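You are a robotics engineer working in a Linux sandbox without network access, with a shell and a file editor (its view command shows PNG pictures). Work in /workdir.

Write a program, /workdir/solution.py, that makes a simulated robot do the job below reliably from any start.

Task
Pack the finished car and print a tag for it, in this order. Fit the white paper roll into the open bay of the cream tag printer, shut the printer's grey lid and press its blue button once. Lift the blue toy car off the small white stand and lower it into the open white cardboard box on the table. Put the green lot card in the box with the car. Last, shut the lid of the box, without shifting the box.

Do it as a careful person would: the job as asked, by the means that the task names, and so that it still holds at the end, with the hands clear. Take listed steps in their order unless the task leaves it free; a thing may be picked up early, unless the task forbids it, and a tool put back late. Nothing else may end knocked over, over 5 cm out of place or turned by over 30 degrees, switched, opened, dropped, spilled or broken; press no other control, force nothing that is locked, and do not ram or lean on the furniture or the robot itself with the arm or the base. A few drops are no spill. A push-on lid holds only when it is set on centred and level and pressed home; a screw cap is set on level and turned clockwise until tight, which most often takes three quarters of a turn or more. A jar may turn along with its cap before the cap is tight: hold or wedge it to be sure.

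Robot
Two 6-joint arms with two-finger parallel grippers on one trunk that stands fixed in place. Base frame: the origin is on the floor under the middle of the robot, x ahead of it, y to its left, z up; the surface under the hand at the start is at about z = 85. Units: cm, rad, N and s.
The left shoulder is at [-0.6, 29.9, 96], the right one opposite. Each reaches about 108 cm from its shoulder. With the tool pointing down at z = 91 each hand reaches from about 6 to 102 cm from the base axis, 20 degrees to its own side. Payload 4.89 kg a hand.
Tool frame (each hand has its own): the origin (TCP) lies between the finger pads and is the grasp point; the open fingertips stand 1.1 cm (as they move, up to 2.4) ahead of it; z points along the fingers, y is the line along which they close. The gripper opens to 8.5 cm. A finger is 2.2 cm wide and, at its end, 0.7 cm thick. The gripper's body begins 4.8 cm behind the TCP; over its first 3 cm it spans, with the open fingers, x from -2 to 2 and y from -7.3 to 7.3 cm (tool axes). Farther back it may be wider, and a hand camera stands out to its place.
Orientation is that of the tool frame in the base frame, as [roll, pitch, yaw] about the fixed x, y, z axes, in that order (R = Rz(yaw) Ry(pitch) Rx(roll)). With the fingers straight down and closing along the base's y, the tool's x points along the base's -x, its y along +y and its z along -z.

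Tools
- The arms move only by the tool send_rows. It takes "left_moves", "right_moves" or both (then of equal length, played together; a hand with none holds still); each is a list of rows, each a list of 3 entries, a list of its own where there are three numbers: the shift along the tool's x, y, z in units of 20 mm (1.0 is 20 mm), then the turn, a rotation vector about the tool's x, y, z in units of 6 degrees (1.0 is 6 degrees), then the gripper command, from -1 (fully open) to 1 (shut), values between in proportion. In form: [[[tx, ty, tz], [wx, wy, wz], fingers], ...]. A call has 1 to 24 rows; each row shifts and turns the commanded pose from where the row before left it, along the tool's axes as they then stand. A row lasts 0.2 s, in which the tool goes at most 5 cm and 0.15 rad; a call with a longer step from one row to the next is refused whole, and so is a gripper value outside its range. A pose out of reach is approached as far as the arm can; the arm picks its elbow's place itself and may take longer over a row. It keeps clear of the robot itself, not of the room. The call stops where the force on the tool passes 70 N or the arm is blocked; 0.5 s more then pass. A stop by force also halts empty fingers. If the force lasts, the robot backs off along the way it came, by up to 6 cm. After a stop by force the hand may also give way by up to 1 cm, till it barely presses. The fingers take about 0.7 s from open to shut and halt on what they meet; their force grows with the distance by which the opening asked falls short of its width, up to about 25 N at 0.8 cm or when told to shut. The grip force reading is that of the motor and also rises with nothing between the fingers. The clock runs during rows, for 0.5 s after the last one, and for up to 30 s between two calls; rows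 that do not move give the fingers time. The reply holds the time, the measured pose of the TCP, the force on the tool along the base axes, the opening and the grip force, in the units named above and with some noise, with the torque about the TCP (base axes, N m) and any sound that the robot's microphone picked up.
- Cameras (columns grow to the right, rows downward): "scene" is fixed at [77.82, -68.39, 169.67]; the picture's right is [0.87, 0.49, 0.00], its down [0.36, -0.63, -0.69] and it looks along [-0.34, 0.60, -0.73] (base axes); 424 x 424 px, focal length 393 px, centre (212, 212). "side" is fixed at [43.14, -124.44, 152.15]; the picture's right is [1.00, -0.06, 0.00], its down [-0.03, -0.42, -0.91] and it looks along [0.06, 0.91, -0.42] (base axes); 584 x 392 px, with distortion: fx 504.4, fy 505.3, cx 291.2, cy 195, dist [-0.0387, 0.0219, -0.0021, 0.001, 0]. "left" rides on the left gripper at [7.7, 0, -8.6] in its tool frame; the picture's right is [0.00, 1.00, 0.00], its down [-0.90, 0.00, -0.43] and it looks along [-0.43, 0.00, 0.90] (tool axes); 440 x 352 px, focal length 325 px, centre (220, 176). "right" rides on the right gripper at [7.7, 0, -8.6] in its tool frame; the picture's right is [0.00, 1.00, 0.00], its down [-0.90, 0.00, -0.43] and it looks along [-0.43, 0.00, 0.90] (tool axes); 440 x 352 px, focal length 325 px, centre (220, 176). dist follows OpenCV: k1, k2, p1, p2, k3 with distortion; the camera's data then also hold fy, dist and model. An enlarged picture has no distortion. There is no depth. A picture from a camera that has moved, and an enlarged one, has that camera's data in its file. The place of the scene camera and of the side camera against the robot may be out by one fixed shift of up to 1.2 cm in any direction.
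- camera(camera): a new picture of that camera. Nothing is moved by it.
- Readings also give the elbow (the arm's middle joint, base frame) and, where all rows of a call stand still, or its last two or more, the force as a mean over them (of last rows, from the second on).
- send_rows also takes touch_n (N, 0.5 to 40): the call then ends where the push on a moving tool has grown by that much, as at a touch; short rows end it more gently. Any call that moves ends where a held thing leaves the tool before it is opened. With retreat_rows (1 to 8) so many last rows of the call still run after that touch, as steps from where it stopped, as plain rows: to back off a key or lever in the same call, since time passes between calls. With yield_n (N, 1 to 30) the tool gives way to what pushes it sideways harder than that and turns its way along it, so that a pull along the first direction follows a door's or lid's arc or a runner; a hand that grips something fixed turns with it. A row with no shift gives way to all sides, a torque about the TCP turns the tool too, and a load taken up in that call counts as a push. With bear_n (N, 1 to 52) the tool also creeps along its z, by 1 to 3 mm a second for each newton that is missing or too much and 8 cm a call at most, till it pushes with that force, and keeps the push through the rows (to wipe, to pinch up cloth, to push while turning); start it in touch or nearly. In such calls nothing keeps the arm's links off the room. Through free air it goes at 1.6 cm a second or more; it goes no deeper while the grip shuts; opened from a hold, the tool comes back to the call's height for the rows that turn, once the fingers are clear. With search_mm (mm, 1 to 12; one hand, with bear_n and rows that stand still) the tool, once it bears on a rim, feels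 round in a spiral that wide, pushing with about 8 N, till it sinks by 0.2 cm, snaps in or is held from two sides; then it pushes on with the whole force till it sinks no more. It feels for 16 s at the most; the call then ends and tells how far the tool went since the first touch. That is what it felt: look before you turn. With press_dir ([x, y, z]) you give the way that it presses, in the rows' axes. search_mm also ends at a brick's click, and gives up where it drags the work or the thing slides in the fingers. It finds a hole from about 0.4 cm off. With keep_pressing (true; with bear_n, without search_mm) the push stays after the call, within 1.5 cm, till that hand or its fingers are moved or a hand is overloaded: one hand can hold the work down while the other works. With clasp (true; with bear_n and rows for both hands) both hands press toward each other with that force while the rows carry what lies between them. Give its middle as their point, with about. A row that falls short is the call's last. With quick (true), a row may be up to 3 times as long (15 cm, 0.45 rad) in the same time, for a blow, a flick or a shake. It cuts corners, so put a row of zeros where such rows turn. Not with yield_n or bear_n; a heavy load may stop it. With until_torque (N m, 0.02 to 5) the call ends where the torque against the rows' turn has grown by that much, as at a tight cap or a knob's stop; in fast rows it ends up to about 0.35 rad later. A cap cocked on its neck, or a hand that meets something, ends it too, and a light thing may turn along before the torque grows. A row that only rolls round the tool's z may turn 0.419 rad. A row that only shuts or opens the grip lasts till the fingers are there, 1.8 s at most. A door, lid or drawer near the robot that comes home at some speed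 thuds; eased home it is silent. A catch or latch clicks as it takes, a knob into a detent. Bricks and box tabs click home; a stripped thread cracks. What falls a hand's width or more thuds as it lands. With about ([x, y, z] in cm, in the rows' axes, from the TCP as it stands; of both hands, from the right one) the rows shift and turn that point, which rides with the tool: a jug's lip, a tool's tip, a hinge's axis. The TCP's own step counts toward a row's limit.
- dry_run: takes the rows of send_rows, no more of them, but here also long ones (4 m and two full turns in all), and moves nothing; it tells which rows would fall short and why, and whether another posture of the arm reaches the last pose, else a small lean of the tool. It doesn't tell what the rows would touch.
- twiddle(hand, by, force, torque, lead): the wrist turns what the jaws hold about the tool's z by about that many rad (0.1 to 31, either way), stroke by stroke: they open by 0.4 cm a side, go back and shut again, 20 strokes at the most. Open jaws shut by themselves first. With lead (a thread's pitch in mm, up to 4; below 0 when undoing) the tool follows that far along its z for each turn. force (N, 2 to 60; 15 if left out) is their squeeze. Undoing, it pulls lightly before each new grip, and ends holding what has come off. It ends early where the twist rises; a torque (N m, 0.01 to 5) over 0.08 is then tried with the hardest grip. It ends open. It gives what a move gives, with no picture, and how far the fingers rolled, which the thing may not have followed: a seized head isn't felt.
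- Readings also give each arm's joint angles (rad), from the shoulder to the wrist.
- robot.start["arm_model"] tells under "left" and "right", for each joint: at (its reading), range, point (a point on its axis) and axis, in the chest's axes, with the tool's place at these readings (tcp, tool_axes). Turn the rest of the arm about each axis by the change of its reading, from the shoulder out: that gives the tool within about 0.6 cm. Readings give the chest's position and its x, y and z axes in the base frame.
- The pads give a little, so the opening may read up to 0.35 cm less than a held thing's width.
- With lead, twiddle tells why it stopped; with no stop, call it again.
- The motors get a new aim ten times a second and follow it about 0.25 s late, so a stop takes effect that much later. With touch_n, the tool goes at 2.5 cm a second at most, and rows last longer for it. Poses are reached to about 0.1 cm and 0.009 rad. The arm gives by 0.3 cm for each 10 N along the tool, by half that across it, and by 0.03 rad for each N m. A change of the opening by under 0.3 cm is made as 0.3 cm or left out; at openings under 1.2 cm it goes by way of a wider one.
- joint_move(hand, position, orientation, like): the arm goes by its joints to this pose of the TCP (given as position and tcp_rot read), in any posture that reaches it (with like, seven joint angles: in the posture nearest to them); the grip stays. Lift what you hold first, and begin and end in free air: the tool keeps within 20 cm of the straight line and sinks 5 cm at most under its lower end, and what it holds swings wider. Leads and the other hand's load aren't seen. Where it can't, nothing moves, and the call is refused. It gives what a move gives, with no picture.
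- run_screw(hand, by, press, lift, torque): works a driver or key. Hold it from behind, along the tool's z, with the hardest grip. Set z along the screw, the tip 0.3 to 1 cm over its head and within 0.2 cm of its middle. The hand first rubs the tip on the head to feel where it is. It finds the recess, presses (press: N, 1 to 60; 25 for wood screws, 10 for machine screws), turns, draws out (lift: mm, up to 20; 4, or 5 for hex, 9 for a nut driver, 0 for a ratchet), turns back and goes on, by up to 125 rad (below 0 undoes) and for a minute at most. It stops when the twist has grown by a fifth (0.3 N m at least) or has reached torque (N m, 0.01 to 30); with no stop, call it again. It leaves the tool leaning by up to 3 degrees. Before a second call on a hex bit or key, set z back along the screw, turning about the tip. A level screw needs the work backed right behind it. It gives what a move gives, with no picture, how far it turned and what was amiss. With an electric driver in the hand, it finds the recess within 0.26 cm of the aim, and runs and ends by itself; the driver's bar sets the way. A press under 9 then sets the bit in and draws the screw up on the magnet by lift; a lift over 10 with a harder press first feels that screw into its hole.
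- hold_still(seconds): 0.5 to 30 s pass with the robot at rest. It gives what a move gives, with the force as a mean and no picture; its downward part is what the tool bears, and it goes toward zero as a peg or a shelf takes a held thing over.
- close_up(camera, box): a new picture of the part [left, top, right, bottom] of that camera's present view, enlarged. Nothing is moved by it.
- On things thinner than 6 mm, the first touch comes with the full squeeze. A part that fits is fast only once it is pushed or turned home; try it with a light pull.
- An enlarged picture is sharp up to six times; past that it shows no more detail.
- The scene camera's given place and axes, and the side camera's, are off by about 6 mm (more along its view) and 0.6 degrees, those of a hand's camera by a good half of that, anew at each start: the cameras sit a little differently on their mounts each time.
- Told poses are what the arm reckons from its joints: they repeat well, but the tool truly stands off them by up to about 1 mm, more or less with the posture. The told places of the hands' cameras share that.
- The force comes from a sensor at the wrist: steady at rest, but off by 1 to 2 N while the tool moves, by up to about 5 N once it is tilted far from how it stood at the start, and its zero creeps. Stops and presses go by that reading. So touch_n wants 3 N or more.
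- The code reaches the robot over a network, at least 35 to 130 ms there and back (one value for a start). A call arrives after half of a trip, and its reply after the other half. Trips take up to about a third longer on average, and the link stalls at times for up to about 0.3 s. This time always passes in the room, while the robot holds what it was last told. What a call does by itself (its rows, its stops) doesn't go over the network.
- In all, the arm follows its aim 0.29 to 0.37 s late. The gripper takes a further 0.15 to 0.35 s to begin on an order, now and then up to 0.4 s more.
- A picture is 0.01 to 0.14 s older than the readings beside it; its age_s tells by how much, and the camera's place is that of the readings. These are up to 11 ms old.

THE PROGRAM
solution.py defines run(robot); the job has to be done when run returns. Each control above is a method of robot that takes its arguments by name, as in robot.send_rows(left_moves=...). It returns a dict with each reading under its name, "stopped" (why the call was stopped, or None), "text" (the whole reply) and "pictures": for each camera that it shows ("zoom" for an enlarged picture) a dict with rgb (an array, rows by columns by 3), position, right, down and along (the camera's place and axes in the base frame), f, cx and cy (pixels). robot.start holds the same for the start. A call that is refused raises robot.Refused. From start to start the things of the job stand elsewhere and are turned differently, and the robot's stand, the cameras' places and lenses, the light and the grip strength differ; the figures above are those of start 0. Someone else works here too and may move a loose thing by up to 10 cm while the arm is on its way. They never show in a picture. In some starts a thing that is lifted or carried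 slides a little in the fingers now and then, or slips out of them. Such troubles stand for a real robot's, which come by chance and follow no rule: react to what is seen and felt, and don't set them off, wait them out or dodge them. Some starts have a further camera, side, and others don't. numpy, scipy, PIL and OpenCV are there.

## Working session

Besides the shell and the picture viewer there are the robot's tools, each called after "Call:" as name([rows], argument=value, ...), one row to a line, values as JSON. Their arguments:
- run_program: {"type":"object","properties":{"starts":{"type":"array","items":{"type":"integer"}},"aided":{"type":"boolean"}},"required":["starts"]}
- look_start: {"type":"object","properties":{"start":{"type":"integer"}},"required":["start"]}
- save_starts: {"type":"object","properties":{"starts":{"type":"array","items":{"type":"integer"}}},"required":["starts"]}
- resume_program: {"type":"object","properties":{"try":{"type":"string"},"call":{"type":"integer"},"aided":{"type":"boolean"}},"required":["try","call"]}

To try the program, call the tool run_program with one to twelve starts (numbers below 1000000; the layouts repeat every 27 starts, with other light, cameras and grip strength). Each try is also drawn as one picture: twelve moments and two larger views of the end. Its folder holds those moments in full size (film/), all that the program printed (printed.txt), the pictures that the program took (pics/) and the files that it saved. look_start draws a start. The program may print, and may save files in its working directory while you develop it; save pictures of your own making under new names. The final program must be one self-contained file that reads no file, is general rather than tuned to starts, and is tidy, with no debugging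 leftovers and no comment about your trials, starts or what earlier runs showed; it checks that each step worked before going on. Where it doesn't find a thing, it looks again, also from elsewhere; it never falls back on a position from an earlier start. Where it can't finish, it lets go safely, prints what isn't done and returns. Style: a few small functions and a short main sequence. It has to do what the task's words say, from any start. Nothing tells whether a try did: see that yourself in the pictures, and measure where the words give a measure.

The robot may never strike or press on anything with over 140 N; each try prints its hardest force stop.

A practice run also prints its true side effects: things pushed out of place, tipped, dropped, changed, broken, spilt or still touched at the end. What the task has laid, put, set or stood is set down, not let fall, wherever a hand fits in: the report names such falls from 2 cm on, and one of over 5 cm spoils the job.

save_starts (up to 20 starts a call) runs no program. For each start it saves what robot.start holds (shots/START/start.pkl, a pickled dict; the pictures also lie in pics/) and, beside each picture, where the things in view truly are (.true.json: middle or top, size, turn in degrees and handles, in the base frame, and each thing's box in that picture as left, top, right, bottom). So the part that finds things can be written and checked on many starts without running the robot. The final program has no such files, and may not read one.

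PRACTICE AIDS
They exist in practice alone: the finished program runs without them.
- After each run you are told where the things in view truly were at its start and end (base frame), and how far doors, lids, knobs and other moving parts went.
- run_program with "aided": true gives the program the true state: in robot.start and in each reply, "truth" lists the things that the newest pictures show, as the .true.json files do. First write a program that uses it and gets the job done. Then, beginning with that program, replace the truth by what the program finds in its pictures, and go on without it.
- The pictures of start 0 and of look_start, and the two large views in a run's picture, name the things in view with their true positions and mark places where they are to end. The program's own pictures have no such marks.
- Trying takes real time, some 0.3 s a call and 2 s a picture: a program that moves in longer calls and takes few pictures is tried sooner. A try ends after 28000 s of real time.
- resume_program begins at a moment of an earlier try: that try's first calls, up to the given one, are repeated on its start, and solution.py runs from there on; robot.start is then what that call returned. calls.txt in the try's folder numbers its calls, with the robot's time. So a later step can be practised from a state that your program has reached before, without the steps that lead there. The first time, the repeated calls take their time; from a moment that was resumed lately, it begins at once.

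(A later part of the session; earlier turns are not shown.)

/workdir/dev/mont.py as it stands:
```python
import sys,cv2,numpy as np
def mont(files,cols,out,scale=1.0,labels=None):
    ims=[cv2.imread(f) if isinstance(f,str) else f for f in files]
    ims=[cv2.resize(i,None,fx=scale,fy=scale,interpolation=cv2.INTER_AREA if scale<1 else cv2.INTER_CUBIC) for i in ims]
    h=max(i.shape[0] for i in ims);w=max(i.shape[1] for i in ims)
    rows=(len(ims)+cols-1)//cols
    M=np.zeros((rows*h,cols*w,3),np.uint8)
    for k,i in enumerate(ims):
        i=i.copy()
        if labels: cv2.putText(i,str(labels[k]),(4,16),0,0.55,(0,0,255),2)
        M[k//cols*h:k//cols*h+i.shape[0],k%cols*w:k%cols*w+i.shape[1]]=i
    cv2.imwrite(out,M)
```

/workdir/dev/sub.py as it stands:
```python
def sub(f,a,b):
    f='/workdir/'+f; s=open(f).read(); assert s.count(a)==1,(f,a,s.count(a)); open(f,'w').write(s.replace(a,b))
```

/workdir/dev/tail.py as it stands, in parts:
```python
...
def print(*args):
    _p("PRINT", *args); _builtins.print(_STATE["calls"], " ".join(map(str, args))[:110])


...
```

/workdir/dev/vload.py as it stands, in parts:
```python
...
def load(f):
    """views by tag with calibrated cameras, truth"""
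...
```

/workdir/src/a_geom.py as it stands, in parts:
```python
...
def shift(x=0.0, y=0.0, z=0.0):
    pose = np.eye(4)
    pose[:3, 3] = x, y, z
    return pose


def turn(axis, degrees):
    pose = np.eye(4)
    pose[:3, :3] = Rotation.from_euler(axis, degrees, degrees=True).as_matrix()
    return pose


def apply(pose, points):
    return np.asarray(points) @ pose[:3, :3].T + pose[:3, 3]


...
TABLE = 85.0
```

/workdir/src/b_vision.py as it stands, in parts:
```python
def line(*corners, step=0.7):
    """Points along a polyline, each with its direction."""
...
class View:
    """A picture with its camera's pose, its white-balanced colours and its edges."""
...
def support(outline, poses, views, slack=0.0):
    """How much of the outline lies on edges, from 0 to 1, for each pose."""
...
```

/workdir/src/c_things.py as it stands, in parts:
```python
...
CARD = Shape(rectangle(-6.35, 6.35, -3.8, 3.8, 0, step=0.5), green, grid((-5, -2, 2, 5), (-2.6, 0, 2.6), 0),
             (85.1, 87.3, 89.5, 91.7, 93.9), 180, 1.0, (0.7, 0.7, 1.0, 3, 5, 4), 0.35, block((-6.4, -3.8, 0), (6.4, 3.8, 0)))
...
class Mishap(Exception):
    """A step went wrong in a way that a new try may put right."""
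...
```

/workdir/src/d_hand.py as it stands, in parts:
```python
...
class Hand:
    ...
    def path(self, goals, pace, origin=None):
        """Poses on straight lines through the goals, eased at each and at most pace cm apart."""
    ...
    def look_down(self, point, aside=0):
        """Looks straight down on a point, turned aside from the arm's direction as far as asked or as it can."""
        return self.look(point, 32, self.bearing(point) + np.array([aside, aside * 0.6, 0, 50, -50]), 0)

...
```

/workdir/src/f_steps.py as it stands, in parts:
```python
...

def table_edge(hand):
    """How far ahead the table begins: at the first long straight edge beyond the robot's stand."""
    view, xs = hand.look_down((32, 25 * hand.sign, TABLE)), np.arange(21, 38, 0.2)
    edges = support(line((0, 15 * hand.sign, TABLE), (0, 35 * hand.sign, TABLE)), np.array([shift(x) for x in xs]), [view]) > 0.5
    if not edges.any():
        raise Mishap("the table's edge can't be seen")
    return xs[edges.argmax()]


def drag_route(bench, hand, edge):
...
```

Call:
run_program(starts=[40,41])

```text
start 40: the program ran to its end; ended at 437 s after 213 calls; force stops 0; side effects: none; picture: runs/041_start40/film.png
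truly, at the start (base frame, cm): tag roll middle [44.2, -6.0, 88.0], turned 7.0 degrees; printer lid middle [89.1, -30.5, 98.4], turned to 80.0 degrees (shut 0.0, open 105.0); print button middle [77.5, -33.9, 93.5], slid to -0.0 (shut 0.0, open 0.3); toy car middle [58.7, 29.2, 91.5], turned -35.0 degrees; toy box middle [38.5, 21.0, 89.3], turned 127.0 degrees; lot card middle [39.0, -42.0, 91.7], turned -90.0 degrees; box lid middle [33.2, 17.1, 99.8], turned to 100.0 degrees (shut 0.0, open 150.0); direction switch middle [61.6, -16.5, 103.9], slid to -0.5 (shut -0.5, open 0.5); cordless screwdriver middle [63.5, -16.5, 97.5], turned -90.0 degrees; spare wheel middle [55.8, -26.5, 86.0], turned -82.0 degrees; spare wheel middle [55.7, -30.3, 86.0], turned -47.0 degrees; parts tray middle [57.5, -29.5, 86.8], turned -88.0 degrees; spare wheel middle [59.3, -28.1, 86.0], turned -58.0 degrees; spare wheel middle [59.1, -32.2, 86.0], turned -71.0 degrees; spare screw middle [53.0, -15.6, 85.8], turned -130.0 degrees; parts tray middle [53.2, -15.0, 86.2], turned -92.0 degrees
truly, at the end (base frame, cm): tag roll middle [84.4, -30.6, 89.3], turned 0.0 degrees; printer lid middle [85.1, -30.5, 93.9], turned to -0.0 degrees (shut 0.0, open 105.0); print button middle [77.5, -33.9, 93.5], slid to -0.0 (shut 0.0, open 0.3); toy car middle [39.3, 21.3, 88.9], turned -142.0 degrees; toy box middle [38.7, 21.1, 89.3], turned 127.0 degrees; lot card middle [35.8, 18.9, 88.9], turned -52.0 degrees; box lid middle [39.1, 21.5, 93.6], turned to -0.0 degrees (shut 0.0, open 150.0); tape measure middle [39.0, -42.0, 88.3], turned -90.0 degrees; bench scale tare button middle [54.9, -59.0, 86.9], slid to -0.0 (shut 0.0, open 0.2); bench scale middle [63.5, -53.5, 85.9], turned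 -90.0 degrees; car roof middle [40.4, 19.9, 91.5], turned -142.0 degrees; spare wheel middle [55.7, -30.3, 86.0], turned -47.0 degrees; direction switch middle [61.6, -16.5, 103.9], slid to -0.5 (shut -0.5, open 0.5); car roof middle [43.2, 86.1, 93.3], turned -90.0 degrees; spare wheel middle [59.1, -32.2, 86.0], turned -71.0 degrees; rear left wheel middle [47.2, 82.4, 89.4], turned to 0.1 degrees (shut 0.0, open 360.0)
truly, parts that move: printer lid turns from 0 (shut) to 105 (open) degrees: 80 at the start, -0 to 80 on the way, -0 at the end; print button slides from 0 (shut) to 3 (open) mm: -0 at the start, -0 to 2.4 on the way, -0 at the end; box lid turns from 0 (shut) to 150 (open) degrees: 100 at the start, -0 to 100.7 on the way, -0 at the end; direction switch slides from -5 (shut) to 5 (open) mm: -5 at the start, -5 to -5 on the way, -5 at the end; rear right wheel turns from 0 (shut) to 360 (open) degrees: 0 at the start, 0 to 1.3 on the way, 1.3 at the end; front right wheel turns from 0 (shut) to 360 (open) degrees: 0 at the start, 0 to 13.8 on the way, 13.8 at the end; rear left wheel turns from 0 (shut) to 360 (open) degrees: 0 at the start, 0 to 0.5 on the way, 0.1 at the end; bench scale tare button slides from 0 (shut) to 2 (open) mm: -0 at the start, -0 to -0 on the way, -0 at the end
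All done.

start 41: the program ran to its end; ended at 474 s after 237 calls; force stops 0; side effects: none; picture: runs/041_start41/film.png
truly, at the start (base frame, cm): tag roll middle [43.4, -4.2, 88.0], turned 14.0 degrees; printer lid middle [89.1, -20.5, 98.4], turned to 80.0 degrees (shut 0.0, open 105.0); print button middle [77.5, -23.9, 93.5], slid to -0.0 (shut 0.0, open 0.3); toy car middle [58.7, 39.2, 91.5], turned -35.0 degrees; toy box middle [36.5, 18.6, 89.3], turned -94.0 degrees; lot card middle [39.0, -32.0, 91.7], turned -90.0 degrees; box lid middle [43.1, 18.2, 99.8], turned to 100.0 degrees (shut 0.0, open 150.0); direction switch middle [61.6, -6.5, 103.9], slid to -0.5 (shut -0.5, open 0.5); cordless screwdriver middle [63.5, -6.5, 97.5], turned -90.0 degrees; tape measure middle [39.0, -32.0, 88.3], turned -90.0 degrees; spare wheel middle [55.7, -20.3, 86.0], turned -47.0 degrees; spare wheel middle [59.1, -22.2, 86.0], turned -71.0 degrees; parts tray middle [57.5, -19.5, 86.8], turned -88.0 degrees; start button middle [61.9, 11.5, 88.7], slid to -0.0 (shut 0.0, open 0.3); spare wheel middle [55.8, -16.5, 86.0], turned -82.0 degrees; spare wheel middle [59.3, -18.1, 86.0], turned -58.0 degrees
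truly, at the end (base frame, cm): tag roll middle [84.0, -20.4, 89.3], turned 0.0 degrees; printer lid middle [85.1, -20.5, 93.9], turned to -0.0 degrees (shut 0.0, open 105.0); print button middle [77.5, -23.9, 93.5], slid to -0.0 (shut 0.0, open 0.3); toy car middle [35.8, 18.8, 88.9], turned 176.0 degrees; toy box middle [36.3, 18.6, 89.3], turned -94.0 degrees; lot card middle [40.1, 18.4, 88.9], turned 86.0 degrees; box lid middle [35.7, 18.6, 93.6], turned to -0.0 degrees (shut 0.0, open 150.0); bench scale tare button middle [54.9, -49.0, 86.9], slid to -0.0 (shut 0.0, open 0.2); tape measure middle [39.0, -32.0, 88.3], turned -90.0 degrees; bench scale middle [63.5, -43.5, 85.9], turned -90.0 degrees
truly, parts that move: printer lid turns from 0 (shut) to 105 (open) degrees: 80 at the start, -0 to 80 on the way, -0 at the end; print button slides from 0 (shut) to 3 (open) mm: -0 at the start, -0 to 2.5 on the way, -0 at the end; box lid turns from 0 (shut) to 150 (open) degrees: 100 at the start, -0 to 100.7 on the way, -0 at the end; direction switch slides from -5 (shut) to 5 (open) mm: -5 at the start, -5 to -5 on the way, -5 at the end; start button slides from 0 (shut) to 3 (open) mm: -0 at the start, -0 to -0 on the way, -0 at the end; rear right wheel turns from 0 (shut) to 360 (open) degrees: 0 at the start, -0.1 to 0.9 on the way, 0.9 at the end; front right wheel turns from 0 (shut) to 360 (open) degrees: 0 at the start, -0.1 to 1 on the way, 0.9 at the end; rear left wheel turns from 0 (shut) to 360 (open) degrees: 0 at the start, -0.9 to 0.6 on the way, -0.8 at the end
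Trouble: the car slipped out of the fingers
All done.
```

View /workdir/runs/041_start41/film.png

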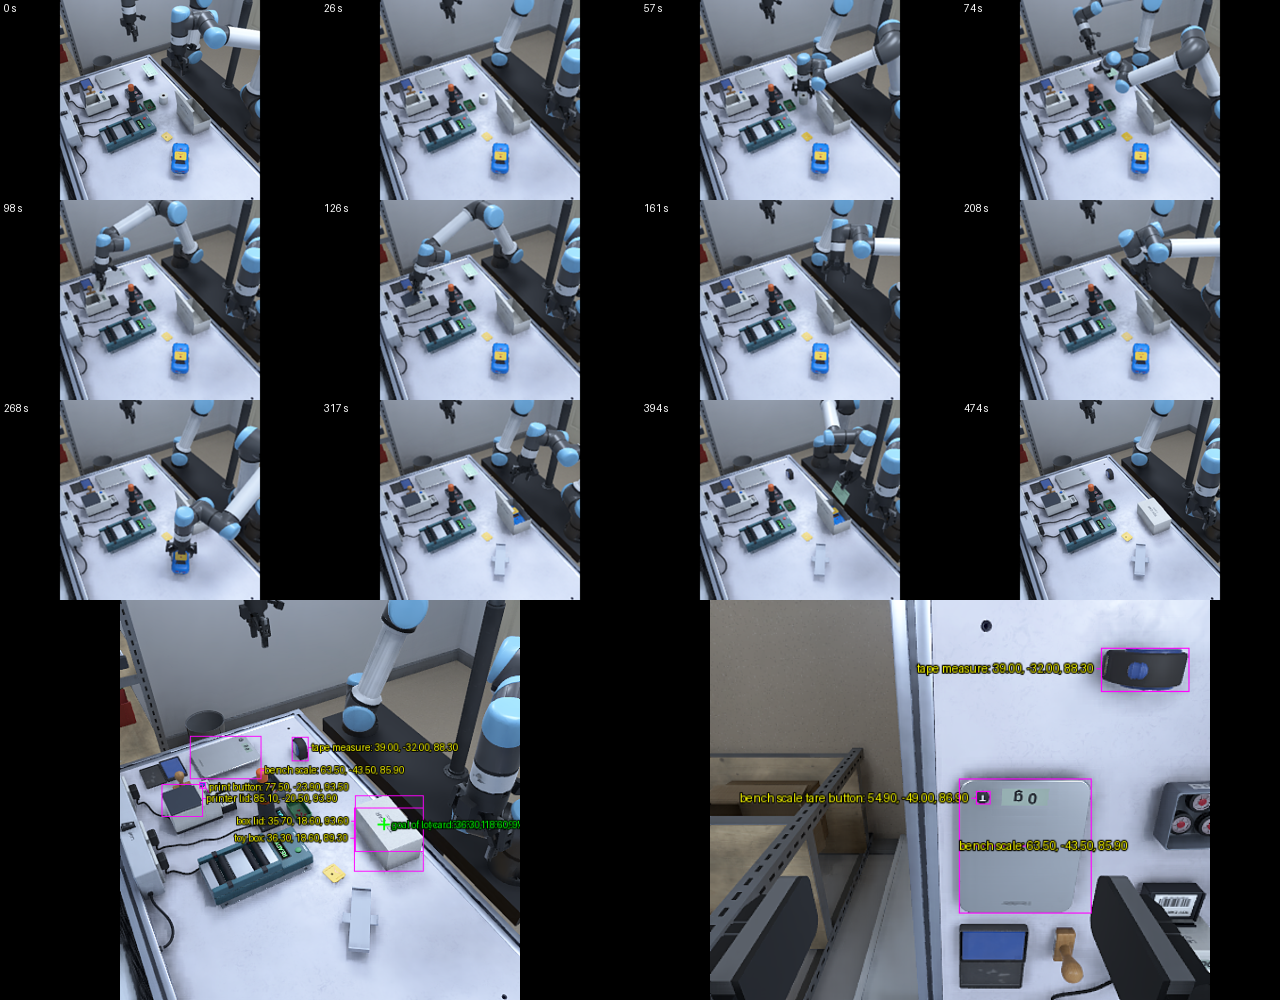

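```bash
cd /workdir && cat dev/pp.py; python3 dev/pp.py '040_start20' 3 1 379 384 445 450 340 342
```

```text
# usage: pp.py run_dir_glob cols scale [calls...]  -> view/m1.png of the pictures the program took
import sys,glob,pickle; sys.path.insert(0,'/workdir/dev')
from mont import mont
d=sorted(glob.glob(f'/workdir/runs/{sys.argv[1]}'))[0]
P=[p for p in pickle.load(open(d+'/pics.pkl','rb')) if p['hand'] in('left','right','zoom')]
print([p['call'] for p in P])
if len(sys.argv)>4: P=[p for p in P if str(p['call']) in sys.argv[4:]]
mont([p['pic']['rgb'][...,::-1].copy() for p in P],int(sys.argv[2]),'/workdir/view/m1.png',float(sys.argv[3]),labels=[f"{p['call']} {p['hand']}" for p in P])
[0, 0, 1, 2, 5, 8, 11, 15, 18, 21, 24, 30, 32, 43, 45, 49, 52, 55, 59, 62, 65, 71, 73, 81, 82, 103, 105, 109, 112, 115, 119, 122, 125, 129, 132, 135, 139, 142, 145, 149, 152, 155, 159, 162, 165, 169, 172, 175, 179, 182, 185, 191, 193, 207, 216, 223, 228, 232, 235, 237, 248, 249, 250, 253, 255, 266, 271, 275, 280, 283, 287, 305, 310, 314, 319, 322, 325, 329, 332, 335, 339, 342, 351, 361, 369, 379, 384, 400, 405, 409, 414, 417, 420, 424, 427, 430, 434, 437, 445, 450, 464, 468, 473, 476, 481, 495, 499, 504, 507, 512, 526, 530, 535, 538, 543, 557, 561, 566, 569, 574, 588, 592, 597, 600, 605]
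```

View /workdir/view/m1.png

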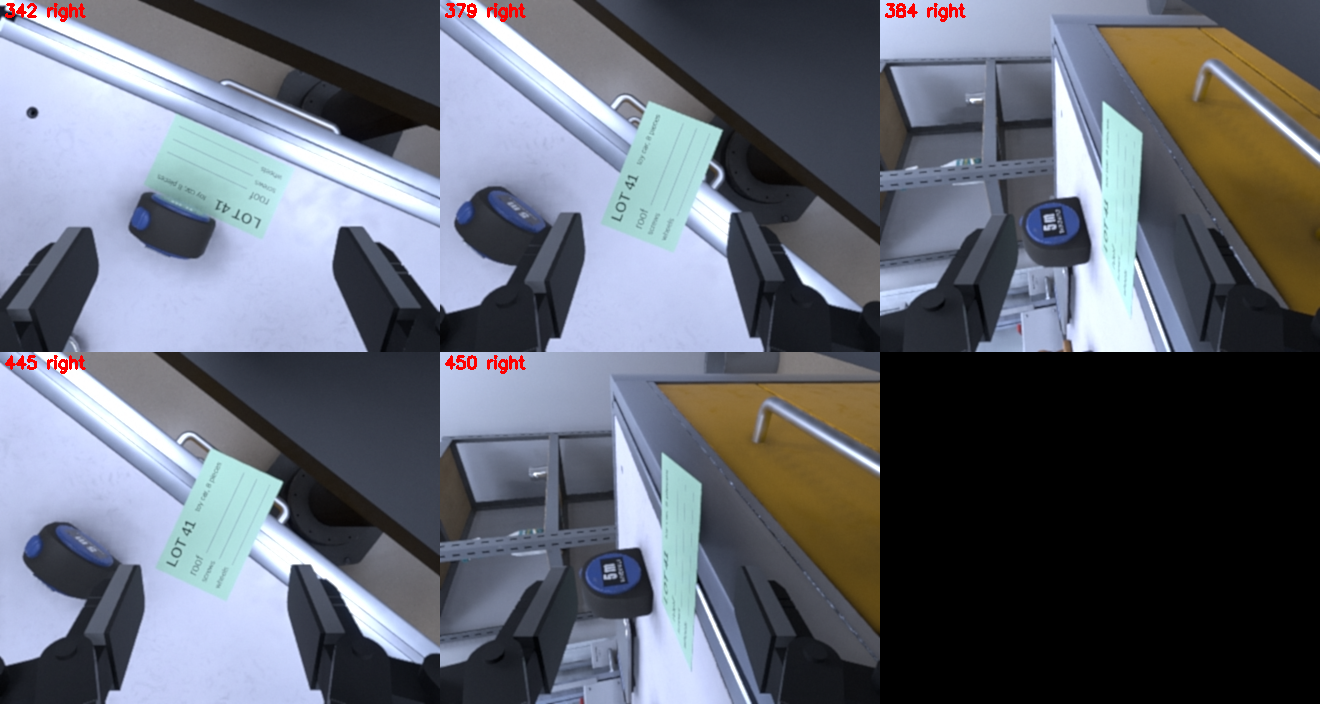

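```bash
cd /workdir && cat dev/rl.py | head -40; cat > dev/t_edge.py <<'EOF'
import sys; sys.path.insert(0,'/workdir/dev')
import glob,pickle
src=''.join(open(f).read() for f in sorted(glob.glob('/workdir/src/*.py')))
exec(src)
np.set_printoptions(precision=2,suppress=True,linewidth=200)
for d in sorted(glob.glob('/workdir/runs/0[34]*_start*')):
    try: P=pickle.load(open(d+'/pics.pkl','rb'))
    except Exception: continue
    for p in P:
        if 'pose' not in p: continue
        sign=1 if p['hand']=='left' else -1
        cam=p['pose']
        if np.hypot(cam[0,3]-32,cam[1,3]-25*sign)>0.8 or abs(cam[2,3]-117)>0.8: continue
        out=[]
        for hide in (0,1):
            v=View(p['pic'],cam)
            t=p['truth'].get('lot card')
            if hide and t: v.hide(apply(shift(*t['centre'])@turn('z',t['yaw']),CARD.bulk))
            xs=np.arange(21,38,0.2)
            s=support(line((0,15*sign,TABLE),(0,35*sign,TABLE)),np.array([shift(x) for x in xs]),[v])
            pk=[(round(float(xs[i]),1),round(float(s[i]),2)) for i in range(1,len(s)-1) if s[i]>=s[i-1] and s[i]>=s[i+1] and s[i]>0.2]
            out.append(pk)
        print(d[-14:],p['call'],p['hand'],t and t['centre'],out[0],'|',out[1])
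EOF
python3 dev/t_edge.py
```

```text
# loader of the views of a run (dev/tail.py format)
import pickle,glob,sys
for f in sorted(glob.glob('/workdir/src/[a-e]_*.py')): exec(open(f).read())
sys.path.insert(0,'/workdir/dev')
from mont import mont
np.set_printoptions(precision=2,suppress=True,linewidth=170)
def views(run):
    out={}
    for p in pickle.load(open(f'/workdir/runs/{run}/pics.pkl','rb')):
        if 'pose' not in p: continue
        v=View(p['pic'],p['pose']); v.hidden=np.unpackbits(p['hidden'])[:v.hidden.size].reshape(v.hidden.shape).astype(bool); v.rec=p; v.truth=p['truth']; out[p['call']]=v
    return out
def tp(t,z=None,dy=0): return shift(*t["centre"][:2], t["centre"][2] if z is None else z) @ turn("z", t.get("yaw", 0) + dy)
def true_box(v): return tp(v.truth['toy box'],93.7)@shift(0,5.6,0)
def err(T,P):
    D=inv(T)@P; return np.array([*D[:3,3],heading(D)])
def draw(v,items=(),s=2,gamma=0.8,crop=None):
    im=cv2.resize((np.clip(v.rgb*0.85,0,1)**gamma*255).astype(np.uint8)[...,::-1],None,fx=s,fy=s,interpolation=cv2.INTER_CUBIC)
    allp=[]
    for (o,T),col in zip(items,[(0,0,255),(0,160,0),(255,0,255),(255,0,0)]*3):
        for u in v.pixels(apply(T,o[:,0] if o.ndim==3 else o)):
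            if abs(u).max()<5000: cv2.circle(im,tuple(int(x) for x in np.round((u+0.5)*s-0.5)),1,col,-1); allp.append((u+.5)*s)
    if crop:
        c=np.mean(allp,0).astype(int); x=int(np.clip(c[0]-crop//2,0,im.shape[1]-crop)); y=int(np.clip(c[1]-crop//2,0,im.shape[0]-crop)); im=im[y:y+crop,x:x+crop]
    return im
ns/031_start22 31 left [42.5, 47.9, 85.0] [(25.0, 0.64), (26.0, 0.49), (26.8, 0.95), (27.8, 0.96), (28.8, 0.35), (29.2, 0.99)] | [(25.0, 0.64), (26.0, 0.49), (26.8, 0.95), (27.8, 0.96), (28.8, 0.35), (29.2, 0.99)]
ns/032_start22 31 left [42.5, 47.9, 85.0] [(25.2, 0.64), (26.0, 0.47), (26.8, 0.97), (27.8, 0.95), (28.8, 0.21), (29.2, 0.96)] | [(25.2, 0.64), (26.0, 0.47), (26.8, 0.97), (27.8, 0.95), (28.8, 0.21), (29.2, 0.96)]
ns/033_start23 121 right [44.5, -35.3, 85.0] [(24.6, 0.58), (25.2, 0.78), (26.0, 0.58), (27.0, 1.0), (27.8, 0.76), (29.6, 0.97)] | [(24.6, 0.58), (25.2, 0.78), (26.0, 0.58), (27.0, 1.0), (27.8, 0.76), (29.6, 0.97)]
ns/034_start23 149 right [44.5, -35.7, 85.0] [(24.2, 0.53), (24.6, 0.56), (25.2, 0.79), (26.0, 0.47), (27.0, 1.0), (27.8, 0.8), (28.6, 0.26), (29.6, 0.98)] | [(24.2, 0.53), (24.6, 0.56), (25.2, 0.79), (26.0, 0.47), (27.0, 1.0), (27.8, 0.8), (28.6, 0.26), (29.6, 0.98)]
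ns/034_start23 208 right [44.5, -32.9, 85.0] [(24.2, 0.58), (24.6, 0.59), (25.2, 0.75), (25.8, 0.54), (27.0, 0.98), (27.8, 0.68), (28.8, 0.26), (29.6, 0.98)] | [(24.2, 0.58), (24.6, 0.59), (25.2, 0.75), (25.8, 0.54), (27.0, 0.98), (27.8, 0.68), (28.8, 0.26), (29.6, 0.98)]
ns/036_start13 288 right [33.1, -41.0, 85.0] [(24.6, 0.37), (25.2, 0.78), (26.2, 0.51), (27.0, 0.94), (28.0, 0.71), (28.6, 0.23), (29.4, 0.96)] | [(24.6, 0.37), (25.2, 0.78), (26.2, 0.51), (27.0, 0.94), (28.0, 0.71), (28.6, 0.23), (29.4, 0.96)]
ns/036_start13 312 right [33.1, -41.0, 85.0] [(24.6, 0.35), (25.2, 0.69), (26.2, 0.5), (27.0, 0.98), (28.0, 0.67), (28.8, 0.34), (29.4, 0.95)] | [(24.6, 0.35), (25.2, 0.69), (26.2, 0.5), (27.0, 0.98), (28.0, 0.67), (28.8, 0.34), (29.4, 0.95)]
ns/036_start13 336 right [33.1, -41.0, 85.0] [(24.6, 0.33), (25.2, 0.72), (26.2, 0.52), (27.0, 0.95), (28.0, 0.92), (28.8, 0.35), (29.4, 0.95)] | [(24.6, 0.33), (25.2, 0.72), (26.2, 0.52), (27.0, 0.95), (28.0, 0.92), (28.8, 0.35), (29.4, 0.95)]
ns/036_start13 360 right [33.1, -41.0, 85.0] [(24.6, 0.38), (25.2, 0.75), (26.2, 0.55), (27.0, 0.97), (28.0, 0.68), (28.8, 0.32), (29.4, 0.97)] | [(24.6, 0.38), (25.2, 0.75), (26.2, 0.55), (27.0, 0.97), (28.0, 0.68), (28.8, 0.32), (29.4, 0.97)]
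ns/036_start13 384 right [33.1, -41.0, 85.0] [(24.6, 0.33), (25.2, 0.74), (26.4, 0.45), (27.0, 0.97), (28.0, 0.69), (28.8, 0.27), (29.4, 0.96)] | [(24.6, 0.33), (25.2, 0.74), (26.4, 0.45), (27.0, 0.97), (28.0, 0.69), (28.8, 0.27), (29.4, 0.96)]
ns/036_start13 408 right [33.1, -41.0, 85.0] [(24.6, 0.37), (25.2, 0.73), (26.2, 0.56), (27.0, 0.94), (28.0, 0.88), (28.8, 0.3), (29.4, 0.96)] | [(24.6, 0.37), (25.2, 0.73), (26.2, 0.56), (27.0, 0.94), (28.0, 0.88), (28.8, 0.3), (29.4, 0.96)]
ns/036_start13 432 right [33.1, -41.0, 85.0] [(24.6, 0.38), (25.2, 0.74), (26.2, 0.54), (27.0, 0.92), (28.0, 0.87), (28.8, 0.26), (29.4, 0.96)] | [(24.6, 0.38), (25.2, 0.74), (26.2, 0.54), (27.0, 0.92), (28.0, 0.87), (28.8, 0.26), (29.4, 0.96)]
ns/036_start16 400 right [31.5, -35.9, 85.0] [(24.4, 0.54), (25.0, 0.73), (26.0, 0.57), (26.8, 0.97), (27.8, 0.93), (28.8, 0.25), (29.4, 0.73)] | [(24.4, 0.54), (25.0, 0.73), (26.0, 0.57), (26.8, 0.97), (27.8, 0.93), (28.8, 0.21), (29.2, 0.82)]
ns/036_start16 424 right [31.5, -35.9, 85.0] [(24.0, 0.51), (24.4, 0.59), (25.0, 0.66), (26.0, 0.51), (26.8, 0.97), (27.8, 0.84), (28.8, 0.3), (29.2, 0.74)] | [(24.0, 0.51), (24.4, 0.59), (25.0, 0.66), (26.0, 0.51), (26.8, 0.97), (27.8, 0.84), (28.8, 0.26), (29.2, 0.84)]
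ns/036_start16 448 right [31.5, -35.9, 85.0] [(24.4, 0.55), (25.0, 0.71), (26.0, 0.56), (26.8, 0.99), (27.8, 0.96), (29.2, 0.73)] | [(24.4, 0.55), (25.0, 0.71), (26.0, 0.56), (26.8, 0.99), (27.8, 0.95), (29.2, 0.84)]
ns/036_start16 472 right [31.5, -35.9, 85.0] [(24.4, 0.52), (25.0, 0.67), (26.0, 0.63), (26.8, 0.97), (27.8, 0.95), (28.8, 0.22), (29.2, 0.72)] | [(24.4, 0.52), (25.0, 0.67), (26.0, 0.63), (26.8, 0.97), (27.8, 0.95), (29.2, 0.83)]
ns/036_start16 496 right [31.5, -35.9, 85.0] [(24.4, 0.56), (25.0, 0.71), (26.0, 0.46), (26.8, 0.98), (27.8, 0.94), (28.8, 0.26), (29.2, 0.71)] | [(24.4, 0.56), (25.0, 0.71), (26.0, 0.46), (26.8, 0.98), (27.8, 0.94), (28.8, 0.21), (29.2, 0.82)]
ns/036_start16 520 right [31.5, -35.9, 85.0] [(24.0, 0.49), (24.4, 0.56), (25.0, 0.7), (26.0, 0.52), (26.8, 0.96), (27.8, 0.94), (29.4, 0.74)] | [(24.0, 0.49), (24.4, 0.56), (25.0, 0.7), (26.0, 0.52), (26.8, 0.96), (27.8, 0.94), (29.2, 0.85)]
ns/036_start16 544 right [31.5, -35.9, 85.0] [(24.0, 0.55), (24.4, 0.57), (25.0, 0.72), (26.0, 0.55), (26.8, 0.96), (27.8, 0.92), (29.2, 0.71)] | [(24.0, 0.55), (24.4, 0.57), (25.0, 0.72), (26.0, 0.55), (26.8, 0.96), (27.8, 0.92), (29.2, 0.83)]
ns/036_start17 340 right [38.4, -35.1, 85.0] [(27.8, 0.58), (28.2, 0.55), (29.2, 0.57), (30.2, 0.91), (31.8, 0.53), (32.8, 0.71), (33.6, 0.71), (34.2, 0.89)] | [(27.8, 0.58), (28.2, 0.55), (29.2, 0.57), (30.2, 0.91), (31.8, 0.53), (32.8, 0.71), (33.6, 0.71), (34.2, 0.89)]
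ns/036_start17 364 right [38.4, -35.1, 85.0] [(27.8, 0.55), (28.4, 0.58), (29.0, 0.65), (30.2, 0.94), (31.8, 0.54), (32.8, 0.8), (33.6, 0.74), (34.2, 0.86)] | [(27.8, 0.55), (28.4, 0.58), (29.0, 0.65), (30.2, 0.94), (31.8, 0.54), (32.8, 0.8), (33.6, 0.74), (34.2, 0.86)]
ns/036_start17 388 right [38.4, -35.1, 85.0] [(27.8, 0.56), (28.2, 0.55), (29.0, 0.55), (30.2, 0.91), (31.8, 0.83), (32.8, 0.97), (33.6, 0.84), (34.2, 0.89)] | [(27.8, 0.56), (28.2, 0.55), (29.0, 0.55), (30.2, 0.91), (31.8, 0.83), (32.8, 0.97), (33.6, 0.84), (34.2, 0.89)]
ns/036_start17 412 right [38.4, -35.1, 85.0] [(27.8, 0.58), (28.4, 0.53), (29.2, 0.56), (30.2, 0.92), (31.6, 0.61), (32.8, 0.75), (33.6, 0.71), (34.2, 0.88)] | [(27.8, 0.58), (28.4, 0.53), (29.2, 0.56), (30.2, 0.92), (31.6, 0.61), (32.8, 0.75), (33.6, 0.71), (34.2, 0.88)]
ns/036_start17 436 right [38.4, -35.1, 85.0] [(27.8, 0.58), (28.4, 0.53), (29.0, 0.54), (30.2, 0.9), (31.8, 0.85), (32.8, 0.99), (33.6, 0.75), (34.2, 0.9)] | [(27.8, 0.58), (28.4, 0.53), (29.0, 0.54), (30.2, 0.9), (31.8, 0.85), (32.8, 0.99), (33.6, 0.75), (34.2, 0.9)]
ns/036_start17 460 right [38.4, -35.1, 85.0] [(27.8, 0.56), (28.2, 0.56), (29.2, 0.57), (30.2, 0.92), (31.8, 0.64), (32.8, 0.79), (33.6, 0.68), (34.2, 0.83), (34.6, 0.85)] | [(27.8, 0.56), (28.2, 0.56), (29.2, 0.57), (30.2, 0.92), (31.8, 0.64), (32.8, 0.79), (33.6, 0.68), (34.2, 0.83), (34.6, 0.87)]
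ns/036_start17 484 right [38.4, -35.1, 85.0] [(27.8, 0.57), (28.4, 0.55), (29.0, 0.61), (30.2, 0.91), (31.6, 0.57), (32.8, 0.78), (33.6, 0.71), (34.2, 0.9)] | [(27.8, 0.57), (28.4, 0.55), (29.0, 0.61), (30.2, 0.91), (31.6, 0.57), (32.8, 0.78), (33.6, 0.71), (34.2, 0.9)]
ns/036_start18 290 right [38.4, -35.6, 85.0] [(28.0, 0.56), (28.4, 0.56), (29.0, 0.64), (30.0, 0.88), (30.6, 0.22), (31.6, 0.95), (32.6, 0.99), (33.4, 0.65), (34.4, 0.97)] | [(28.0, 0.56), (28.4, 0.56), (29.0, 0.64), (30.0, 0.88), (30.6, 0.22), (31.6, 0.95), (32.6, 0.99), (33.4, 0.65), (34.4, 0.97)]
ns/036_start18 314 right [38.4, -35.6, 85.0] [(28.0, 0.55), (28.4, 0.59), (29.0, 0.62), (30.0, 0.9), (30.6, 0.2), (31.6, 0.91), (32.6, 0.99), (33.4, 0.69), (34.4, 0.97)] | [(28.0, 0.55), (28.4, 0.59), (29.0, 0.62), (30.0, 0.9), (30.6, 0.2), (31.6, 0.91), (32.6, 0.99), (33.4, 0.69), (34.4, 0.97)]
ns/036_start18 338 right [38.4, -35.6, 85.0] [(28.0, 0.56), (28.4, 0.51), (29.0, 0.64), (30.0, 0.87), (31.6, 0.87), (32.6, 0.97), (33.4, 0.62), (34.4, 0.97)] | [(28.0, 0.56), (28.4, 0.51), (29.0, 0.64), (30.0, 0.87), (31.6, 0.87), (32.6, 0.97), (33.4, 0.62), (34.4, 0.97)]
ns/036_start18 362 right [38.4, -35.6, 85.0] [(27.6, 0.54), (28.0, 0.54), (28.4, 0.44), (29.0, 0.62), (30.0, 0.88), (31.6, 0.94), (32.6, 0.98), (33.4, 0.61), (34.4, 0.98)] | [(27.6, 0.54), (28.0, 0.54), (28.4, 0.44), (29.0, 0.62), (30.0, 0.88), (31.6, 0.94), (32.6, 0.98), (33.4, 0.61), (34.4, 0.98)]
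ns/036_start18 386 right [38.4, -35.6, 85.0] [(27.8, 0.55), (28.4, 0.56), (29.0, 0.59), (30.0, 0.91), (30.6, 0.25), (31.6, 0.96), (32.6, 0.99), (33.4, 0.74), (34.4, 0.96)] | [(27.8, 0.55), (28.4, 0.56), (29.0, 0.59), (30.0, 0.91), (30.6, 0.25), (31.6, 0.96), (32.6, 0.99), (33.4, 0.74), (34.4, 0.96)]
ns/036_start18 410 right [38.4, -35.6, 85.0] [(27.8, 0.54), (28.4, 0.6), (29.2, 0.61), (30.0, 0.9), (30.6, 0.21), (31.6, 0.94), (32.6, 0.98), (33.4, 0.64), (34.4, 0.96)] | [(27.8, 0.54), (28.4, 0.6), (29.2, 0.61), (30.0, 0.9), (30.6, 0.21), (31.6, 0.94), (32.6, 0.98), (33.4, 0.64), (34.4, 0.96)]
ns/036_start18 434 right [38.4, -35.6, 85.0] [(27.8, 0.54), (28.4, 0.56), (29.2, 0.6), (30.0, 0.89), (30.6, 0.22), (31.6, 0.92), (32.6, 0.99), (33.4, 0.64), (34.4, 0.96)] | [(27.8, 0.54), (28.4, 0.56), (29.2, 0.6), (30.0, 0.89), (30.6, 0.22), (31.6, 0.92), (32.6, 0.99), (33.4, 0.64), (34.4, 0.96)]
ns/036_start22 430 right [32.7, -42.3, 85.0] [(24.0, 0.32), (24.4, 0.37), (25.0, 0.69), (26.0, 0.39), (27.0, 0.9), (27.8, 0.86), (29.2, 0.92)] | [(24.0, 0.32), (24.4, 0.37), (25.0, 0.69), (26.0, 0.39), (27.0, 0.9), (27.8, 0.86), (29.2, 0.92)]
ns/036_start22 454 right [32.7, -42.3, 85.0] [(24.4, 0.32), (25.0, 0.77), (26.0, 0.41), (27.0, 0.93), (27.8, 0.64), (29.2, 0.94)] | [(24.4, 0.32), (25.0, 0.77), (26.0, 0.41), (27.0, 0.93), (27.8, 0.64), (29.2, 0.94)]
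ns/036_start22 478 right [32.7, -42.3, 85.0] [(24.4, 0.32), (25.0, 0.7), (25.8, 0.46), (27.0, 0.96), (27.8, 0.86), (28.6, 0.26), (29.2, 0.97)] | [(24.4, 0.32), (25.0, 0.7), (25.8, 0.46), (27.0, 0.96), (27.8, 0.86), (28.6, 0.26), (29.2, 0.97)]
ns/036_start22 502 right [32.7, -42.3, 85.0] [(24.0, 0.27), (24.4, 0.36), (25.0, 0.65), (25.8, 0.45), (27.0, 0.95), (27.8, 0.81), (28.6, 0.3), (29.2, 0.96)] | [(24.0, 0.27), (24.4, 0.36), (25.0, 0.65), (25.8, 0.45), (27.0, 0.95), (27.8, 0.81), (28.6, 0.3), (29.2, 0.96)]
ns/036_start22 526 right [32.7, -42.3, 85.0] [(24.4, 0.33), (25.0, 0.7), (26.0, 0.45), (27.0, 0.94), (27.8, 0.66), (28.6, 0.2), (29.2, 0.95)] | [(24.4, 0.33), (25.0, 0.7), (26.0, 0.45), (27.0, 0.94), (27.8, 0.66), (28.6, 0.2), (29.2, 0.95)]
ns/036_start22 550 right [32.7, -42.3, 85.0] [(24.0, 0.3), (24.4, 0.37), (25.0, 0.65), (25.8, 0.39), (27.0, 0.93), (27.8, 0.8), (28.6, 0.21), (29.2, 0.98)] | [(24.0, 0.3), (24.4, 0.37), (25.0, 0.65), (25.8, 0.39), (27.0, 0.93), (27.8, 0.8), (28.6, 0.21), (29.2, 0.98)]
ns/036_start22 574 right [32.7, -42.3, 85.0] [(24.4, 0.34), (25.0, 0.67), (26.0, 0.47), (27.0, 0.95), (27.8, 0.77), (28.6, 0.2), (29.2, 0.97)] | [(24.4, 0.34), (25.0, 0.67), (26.0, 0.47), (27.0, 0.95), (27.8, 0.77), (28.6, 0.2), (29.2, 0.97)]
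ns/036_start26 290 right [30.8, -35.5, 85.0] [(24.2, 0.53), (24.6, 0.38), (25.0, 0.6), (26.0, 0.44), (26.6, 0.84), (27.8, 0.67), (29.4, 0.76)] | [(24.2, 0.53), (24.6, 0.38), (25.0, 0.6), (26.0, 0.44), (26.6, 0.84), (27.8, 0.77), (29.4, 0.8)]
ns/036_start26 314 right [30.8, -35.5, 85.0] [(24.0, 0.57), (25.0, 0.59), (26.0, 0.45), (26.8, 0.88), (27.8, 0.68), (29.4, 0.73)] | [(24.0, 0.57), (25.0, 0.59), (26.0, 0.45), (26.8, 0.88), (27.8, 0.77), (29.2, 0.78)]
ns/036_start26 338 right [30.8, -35.5, 85.0] [(24.0, 0.54), (25.0, 0.61), (26.0, 0.48), (26.8, 0.9), (27.8, 0.63), (29.4, 0.73)] | [(24.0, 0.54), (25.0, 0.61), (26.0, 0.48), (26.8, 0.9), (27.8, 0.72), (29.2, 0.77)]
ns/036_start26 362 right [30.8, -35.5, 85.0] [(24.0, 0.54), (24.4, 0.54), (25.0, 0.6), (26.0, 0.45), (26.8, 0.9), (27.8, 0.61), (29.4, 0.75)] | [(24.0, 0.54), (24.4, 0.54), (25.0, 0.6), (26.0, 0.45), (26.8, 0.9), (27.8, 0.7), (29.2, 0.79)]
ns/036_start26 410 right [30.8, -35.5, 85.0] [(24.2, 0.54), (25.0, 0.66), (26.0, 0.41), (26.6, 0.89), (27.8, 0.61), (29.4, 0.75)] | [(24.2, 0.54), (25.0, 0.66), (26.0, 0.41), (26.6, 0.89), (27.8, 0.69), (29.4, 0.78)]
ns/036_start26 434 right [30.8, -35.5, 85.0] [(24.2, 0.52), (25.0, 0.68), (26.0, 0.47), (26.6, 0.9), (27.8, 0.53), (29.4, 0.77)] | [(24.2, 0.52), (25.0, 0.68), (26.0, 0.47), (26.6, 0.9), (27.8, 0.59), (29.4, 0.81)]
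ns/037_start22 82 right [32.7, -42.3, 85.0] [(24.0, 0.36), (24.4, 0.38), (25.0, 0.73), (26.0, 0.44), (26.6, 0.9), (27.8, 0.84), (28.6, 0.28), (29.2, 0.94)] | [(24.0, 0.36), (24.4, 0.38), (25.0, 0.73), (26.0, 0.44), (26.6, 0.9), (27.8, 0.84), (28.6, 0.28), (29.2, 0.94)]
ns/037_start22 234 right [27.9, -32.2, 85.0] [(25.0, 0.61), (26.0, 0.41), (26.8, 0.59), (27.8, 0.55), (29.2, 0.52)] | [(25.0, 0.76), (26.0, 0.51), (26.8, 0.73), (27.8, 0.69), (29.2, 0.66)]
ns/039_start22 46 right [32.7, -42.3, 85.0] [(24.0, 0.3), (24.4, 0.36), (25.0, 0.68), (26.0, 0.47), (26.8, 0.89), (27.8, 0.85), (28.6, 0.28), (29.2, 0.93)] | [(24.0, 0.3), (24.4, 0.36), (25.0, 0.68), (26.0, 0.47), (26.8, 0.89), (27.8, 0.85), (28.6, 0.28), (29.2, 0.93)]
ns/040_start19 430 right [45.9, -7.4, 85.0] [(24.0, 0.52), (25.0, 0.85), (26.0, 0.42), (26.8, 0.98), (27.6, 0.87), (28.4, 0.28), (29.4, 0.94)] | [(24.0, 0.52), (25.0, 0.85), (26.0, 0.42), (26.8, 0.98), (27.6, 0.87), (28.4, 0.28), (29.4, 0.94)]
ns/040_start19 515 right [27.1, -24.4, 85.0] [(24.2, 0.27), (24.6, 0.25), (25.0, 0.48), (25.8, 0.29), (26.6, 0.57), (27.6, 0.38), (28.4, 0.27), (29.4, 0.54)] | [(24.2, 0.31), (24.6, 0.32), (25.0, 0.61), (25.8, 0.36), (26.6, 0.67), (27.6, 0.48), (28.4, 0.34), (29.2, 0.65)]
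ns/040_start19 547 right [28.4, -23.9, 85.0] [(24.2, 0.3), (24.6, 0.32), (25.0, 0.51), (25.8, 0.21), (26.6, 0.57), (27.6, 0.38), (28.4, 0.26), (29.4, 0.55)] | [(24.2, 0.37), (24.6, 0.41), (25.0, 0.63), (25.8, 0.26), (26.6, 0.72), (27.6, 0.48), (28.4, 0.34), (29.2, 0.66)]
ns/040_start20 339 right [33.5, -29.9, 85.0] [(24.2, 0.47), (24.6, 0.46), (25.2, 0.73), (26.2, 0.42), (27.2, 0.91), (28.0, 0.61), (28.6, 0.27), (29.6, 0.93), (30.6, 0.26), (32.0, 0.34), (33.4, 0.34), (37.6, 0.27)] | [(24.2, 0.47), (24.6, 0.46), (25.2, 0.73), (26.2, 0.42), (27.2, 0.91), (28.0, 0.61), (28.6, 0.27), (29.4, 0.82), (37.6, 0.27)]
ns/040_start20 351 right [30.8, -27.8, 85.0] [(24.4, 0.49), (25.2, 0.65), (26.2, 0.51), (26.8, 0.69), (28.0, 0.48), (29.4, 0.39)] | [(24.4, 0.49), (25.2, 0.71), (26.2, 0.57), (26.8, 0.78), (28.0, 0.42), (29.4, 0.34)]
ns/040_start20 434 right [27.2, -24.3, 85.0] [(25.2, 0.28), (26.2, 0.21), (27.0, 0.52), (29.6, 0.52)] | [(25.2, 0.38), (26.2, 0.3), (27.0, 0.69), (27.8, 0.23), (28.6, 0.24), (29.6, 0.65)]
ns/040_start20 473 right [28.9, -24.0, 85.0] [(25.2, 0.33), (26.2, 0.21), (26.8, 0.53), (29.6, 0.52)] | [(24.4, 0.21), (25.2, 0.45), (26.2, 0.27), (27.0, 0.67), (27.8, 0.25), (28.6, 0.24), (29.6, 0.68)]
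ns/040_start20 504 right [28.9, -24.0, 85.0] [(25.2, 0.32), (26.2, 0.24), (26.8, 0.56), (27.8, 0.24), (28.6, 0.22), (29.6, 0.52)] | [(24.2, 0.21), (25.2, 0.45), (26.2, 0.3), (26.8, 0.67), (27.8, 0.34), (28.6, 0.33), (29.6, 0.69)]
ns/040_start20 535 right [28.9, -24.0, 85.0] [(25.2, 0.34), (26.2, 0.26), (26.8, 0.54), (27.8, 0.29), (28.6, 0.21), (29.6, 0.51)] | [(25.2, 0.47), (26.2, 0.31), (26.8, 0.65), (27.8, 0.41), (28.6, 0.31), (29.6, 0.67)]
ns/040_start20 566 right [28.9, -24.0, 85.0] [(25.2, 0.36), (26.2, 0.24), (26.8, 0.52), (27.8, 0.25), (28.6, 0.23), (29.6, 0.52)] | [(24.4, 0.22), (25.2, 0.49), (26.2, 0.3), (27.0, 0.65), (27.8, 0.36), (28.6, 0.34), (29.6, 0.68)]
ns/040_start20 597 right [28.9, -24.0, 85.0] [(25.2, 0.29), (26.2, 0.25), (26.8, 0.53), (27.8, 0.29), (28.6, 0.26), (29.6, 0.51)] | [(25.2, 0.42), (26.2, 0.33), (27.0, 0.64), (27.8, 0.41), (28.6, 0.38), (29.6, 0.67)]
ns/040_start21 236 right [32.8, -41.6, 85.0] [(24.0, 0.33), (25.0, 0.7), (25.8, 0.46), (26.6, 0.98), (27.6, 0.73), (28.6, 0.3), (29.0, 0.88), (29.4, 0.96)] | [(24.0, 0.33), (25.0, 0.7), (25.8, 0.46), (26.6, 0.98), (27.6, 0.73), (28.6, 0.3), (29.0, 0.88), (29.4, 0.96)]
uns/040_start7 236 right [33.1, -19.8, 85.0] [(24.2, 0.54), (24.6, 0.59), (25.4, 0.66), (26.2, 0.5), (27.0, 0.98), (28.0, 0.89), (28.6, 0.25), (29.0, 0.28), (29.4, 0.7)] | [(24.2, 0.54), (24.6, 0.59), (25.4, 0.66), (26.2, 0.5), (27.0, 0.98), (28.0, 0.96), (28.6, 0.27), (29.0, 0.27), (29.4, 0.83)]
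```

```bash
cd /workdir && cat dev/sub.py && python3 - <<'EOF'
import sys; sys.path.insert(0,'dev')
from sub import sub
sub('src/f_steps.py','''def table_edge(hand):
    """How far ahead the table begins: at the first long straight edge beyond the robot's stand."""
    view, xs = hand.look_down((32, 25 * hand.sign, TABLE)), np.arange(21, 38, 0.2)
    edges = support(line((0, 15 * hand.sign, TABLE), (0, 35 * hand.sign, TABLE)), np.array([shift(x) for x in xs]), [view]) > 0.5
    if not edges.any():
        raise Mishap("the table's edge can't be seen")
    return xs[edges.argmax()]
''','''def table_edge(hand):
    """How far ahead the table begins, from the lines of the metal strip along its front."""
    strip = np.concatenate([line((x, 15 * hand.sign, TABLE), (x, 35 * hand.sign, TABLE)) for x in (0, 1.8, 2.8, 4.3)])
    view, xs = hand.look_down((32, 25 * hand.sign, TABLE)), np.arange(21, 38, 0.1)
    scores = support(strip, np.array([shift(x) for x in xs]), [view], 0.15)
    if scores.max() < 0.2:
        raise Mishap("the table's edge can't be seen")
    return xs[scores.argmax()]
''')
EOF
cat > dev/t_edge.py <<'EOF'
import sys; sys.path.insert(0,'/workdir/dev')
import glob,pickle
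src=''.join(open(f).read() for f in sorted(glob.glob('/workdir/src/*.py')))
exec(src)
for d in sorted(glob.glob('/workdir/runs/0[34]*_start*')):
    try: P=pickle.load(open(d+'/pics.pkl','rb'))
    except Exception: continue
    out=[]
    for p in P:
        if 'pose' not in p: continue
        sign=1 if p['hand']=='left' else -1
        cam=p['pose']
        if np.hypot(cam[0,3]-32,cam[1,3]-25*sign)>0.8 or abs(cam[2,3]-117)>0.8: continue
        v=View(p['pic'],cam)
        strip = np.concatenate([line((x, 15 * sign, TABLE), (x, 35 * sign, TABLE)) for x in (0, 1.8, 2.8, 4.3)])
        xs=np.arange(21,38,0.1); s=support(strip,np.array([shift(x) for x in xs]),[v],0.15)
        k=s.argmax(); s2=s[abs(xs-xs[k])>0.6].max()
        out.append(f"{xs[k]:.1f}/{s[k]:.2f}/{s2:.2f}")
    if out: print(d[-11:],*out[:4])
EOF
python3 dev/t_edge.py
```

```text
def sub(f,a,b):
    f='/workdir/'+f; s=open(f).read(); assert s.count(a)==1,(f,a,s.count(a)); open(f,'w').write(s.replace(a,b))
031_start22 25.1/0.99/0.63
032_start22 25.1/0.99/0.63
033_start23 25.2/0.96/0.70
034_start23 25.1/0.97/0.70 25.2/0.94/0.69
036_start13 25.2/0.94/0.66 25.2/0.92/0.66 25.2/0.98/0.68 25.2/0.93/0.68
036_start16 25.0/0.94/0.69 25.0/0.92/0.69 25.0/0.94/0.69 25.0/0.95/0.69
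036_start17 30.1/0.84/0.72 30.1/0.88/0.72 30.1/0.99/0.79 30.1/0.88/0.73
036_start18 30.0/0.99/0.79 30.0/0.98/0.77 30.0/0.96/0.77 30.0/0.98/0.77
036_start22 25.0/0.98/0.61 25.0/0.91/0.59 25.0/0.97/0.60 25.0/0.96/0.62
036_start26 25.0/0.88/0.63 25.0/0.89/0.62 25.0/0.88/0.63 25.0/0.88/0.63
037_start22 25.0/0.99/0.63 25.0/0.62/0.44
039_start22 25.0/0.98/0.63
040_start19 24.9/0.98/0.65 24.9/0.52/0.38 24.9/0.53/0.38
040_start20 25.2/0.92/0.66 25.2/0.71/0.62 25.2/0.43/0.35 25.2/0.43/0.33
040_start21 24.9/0.93/0.63
/040_start7 25.2/0.91/0.73
```

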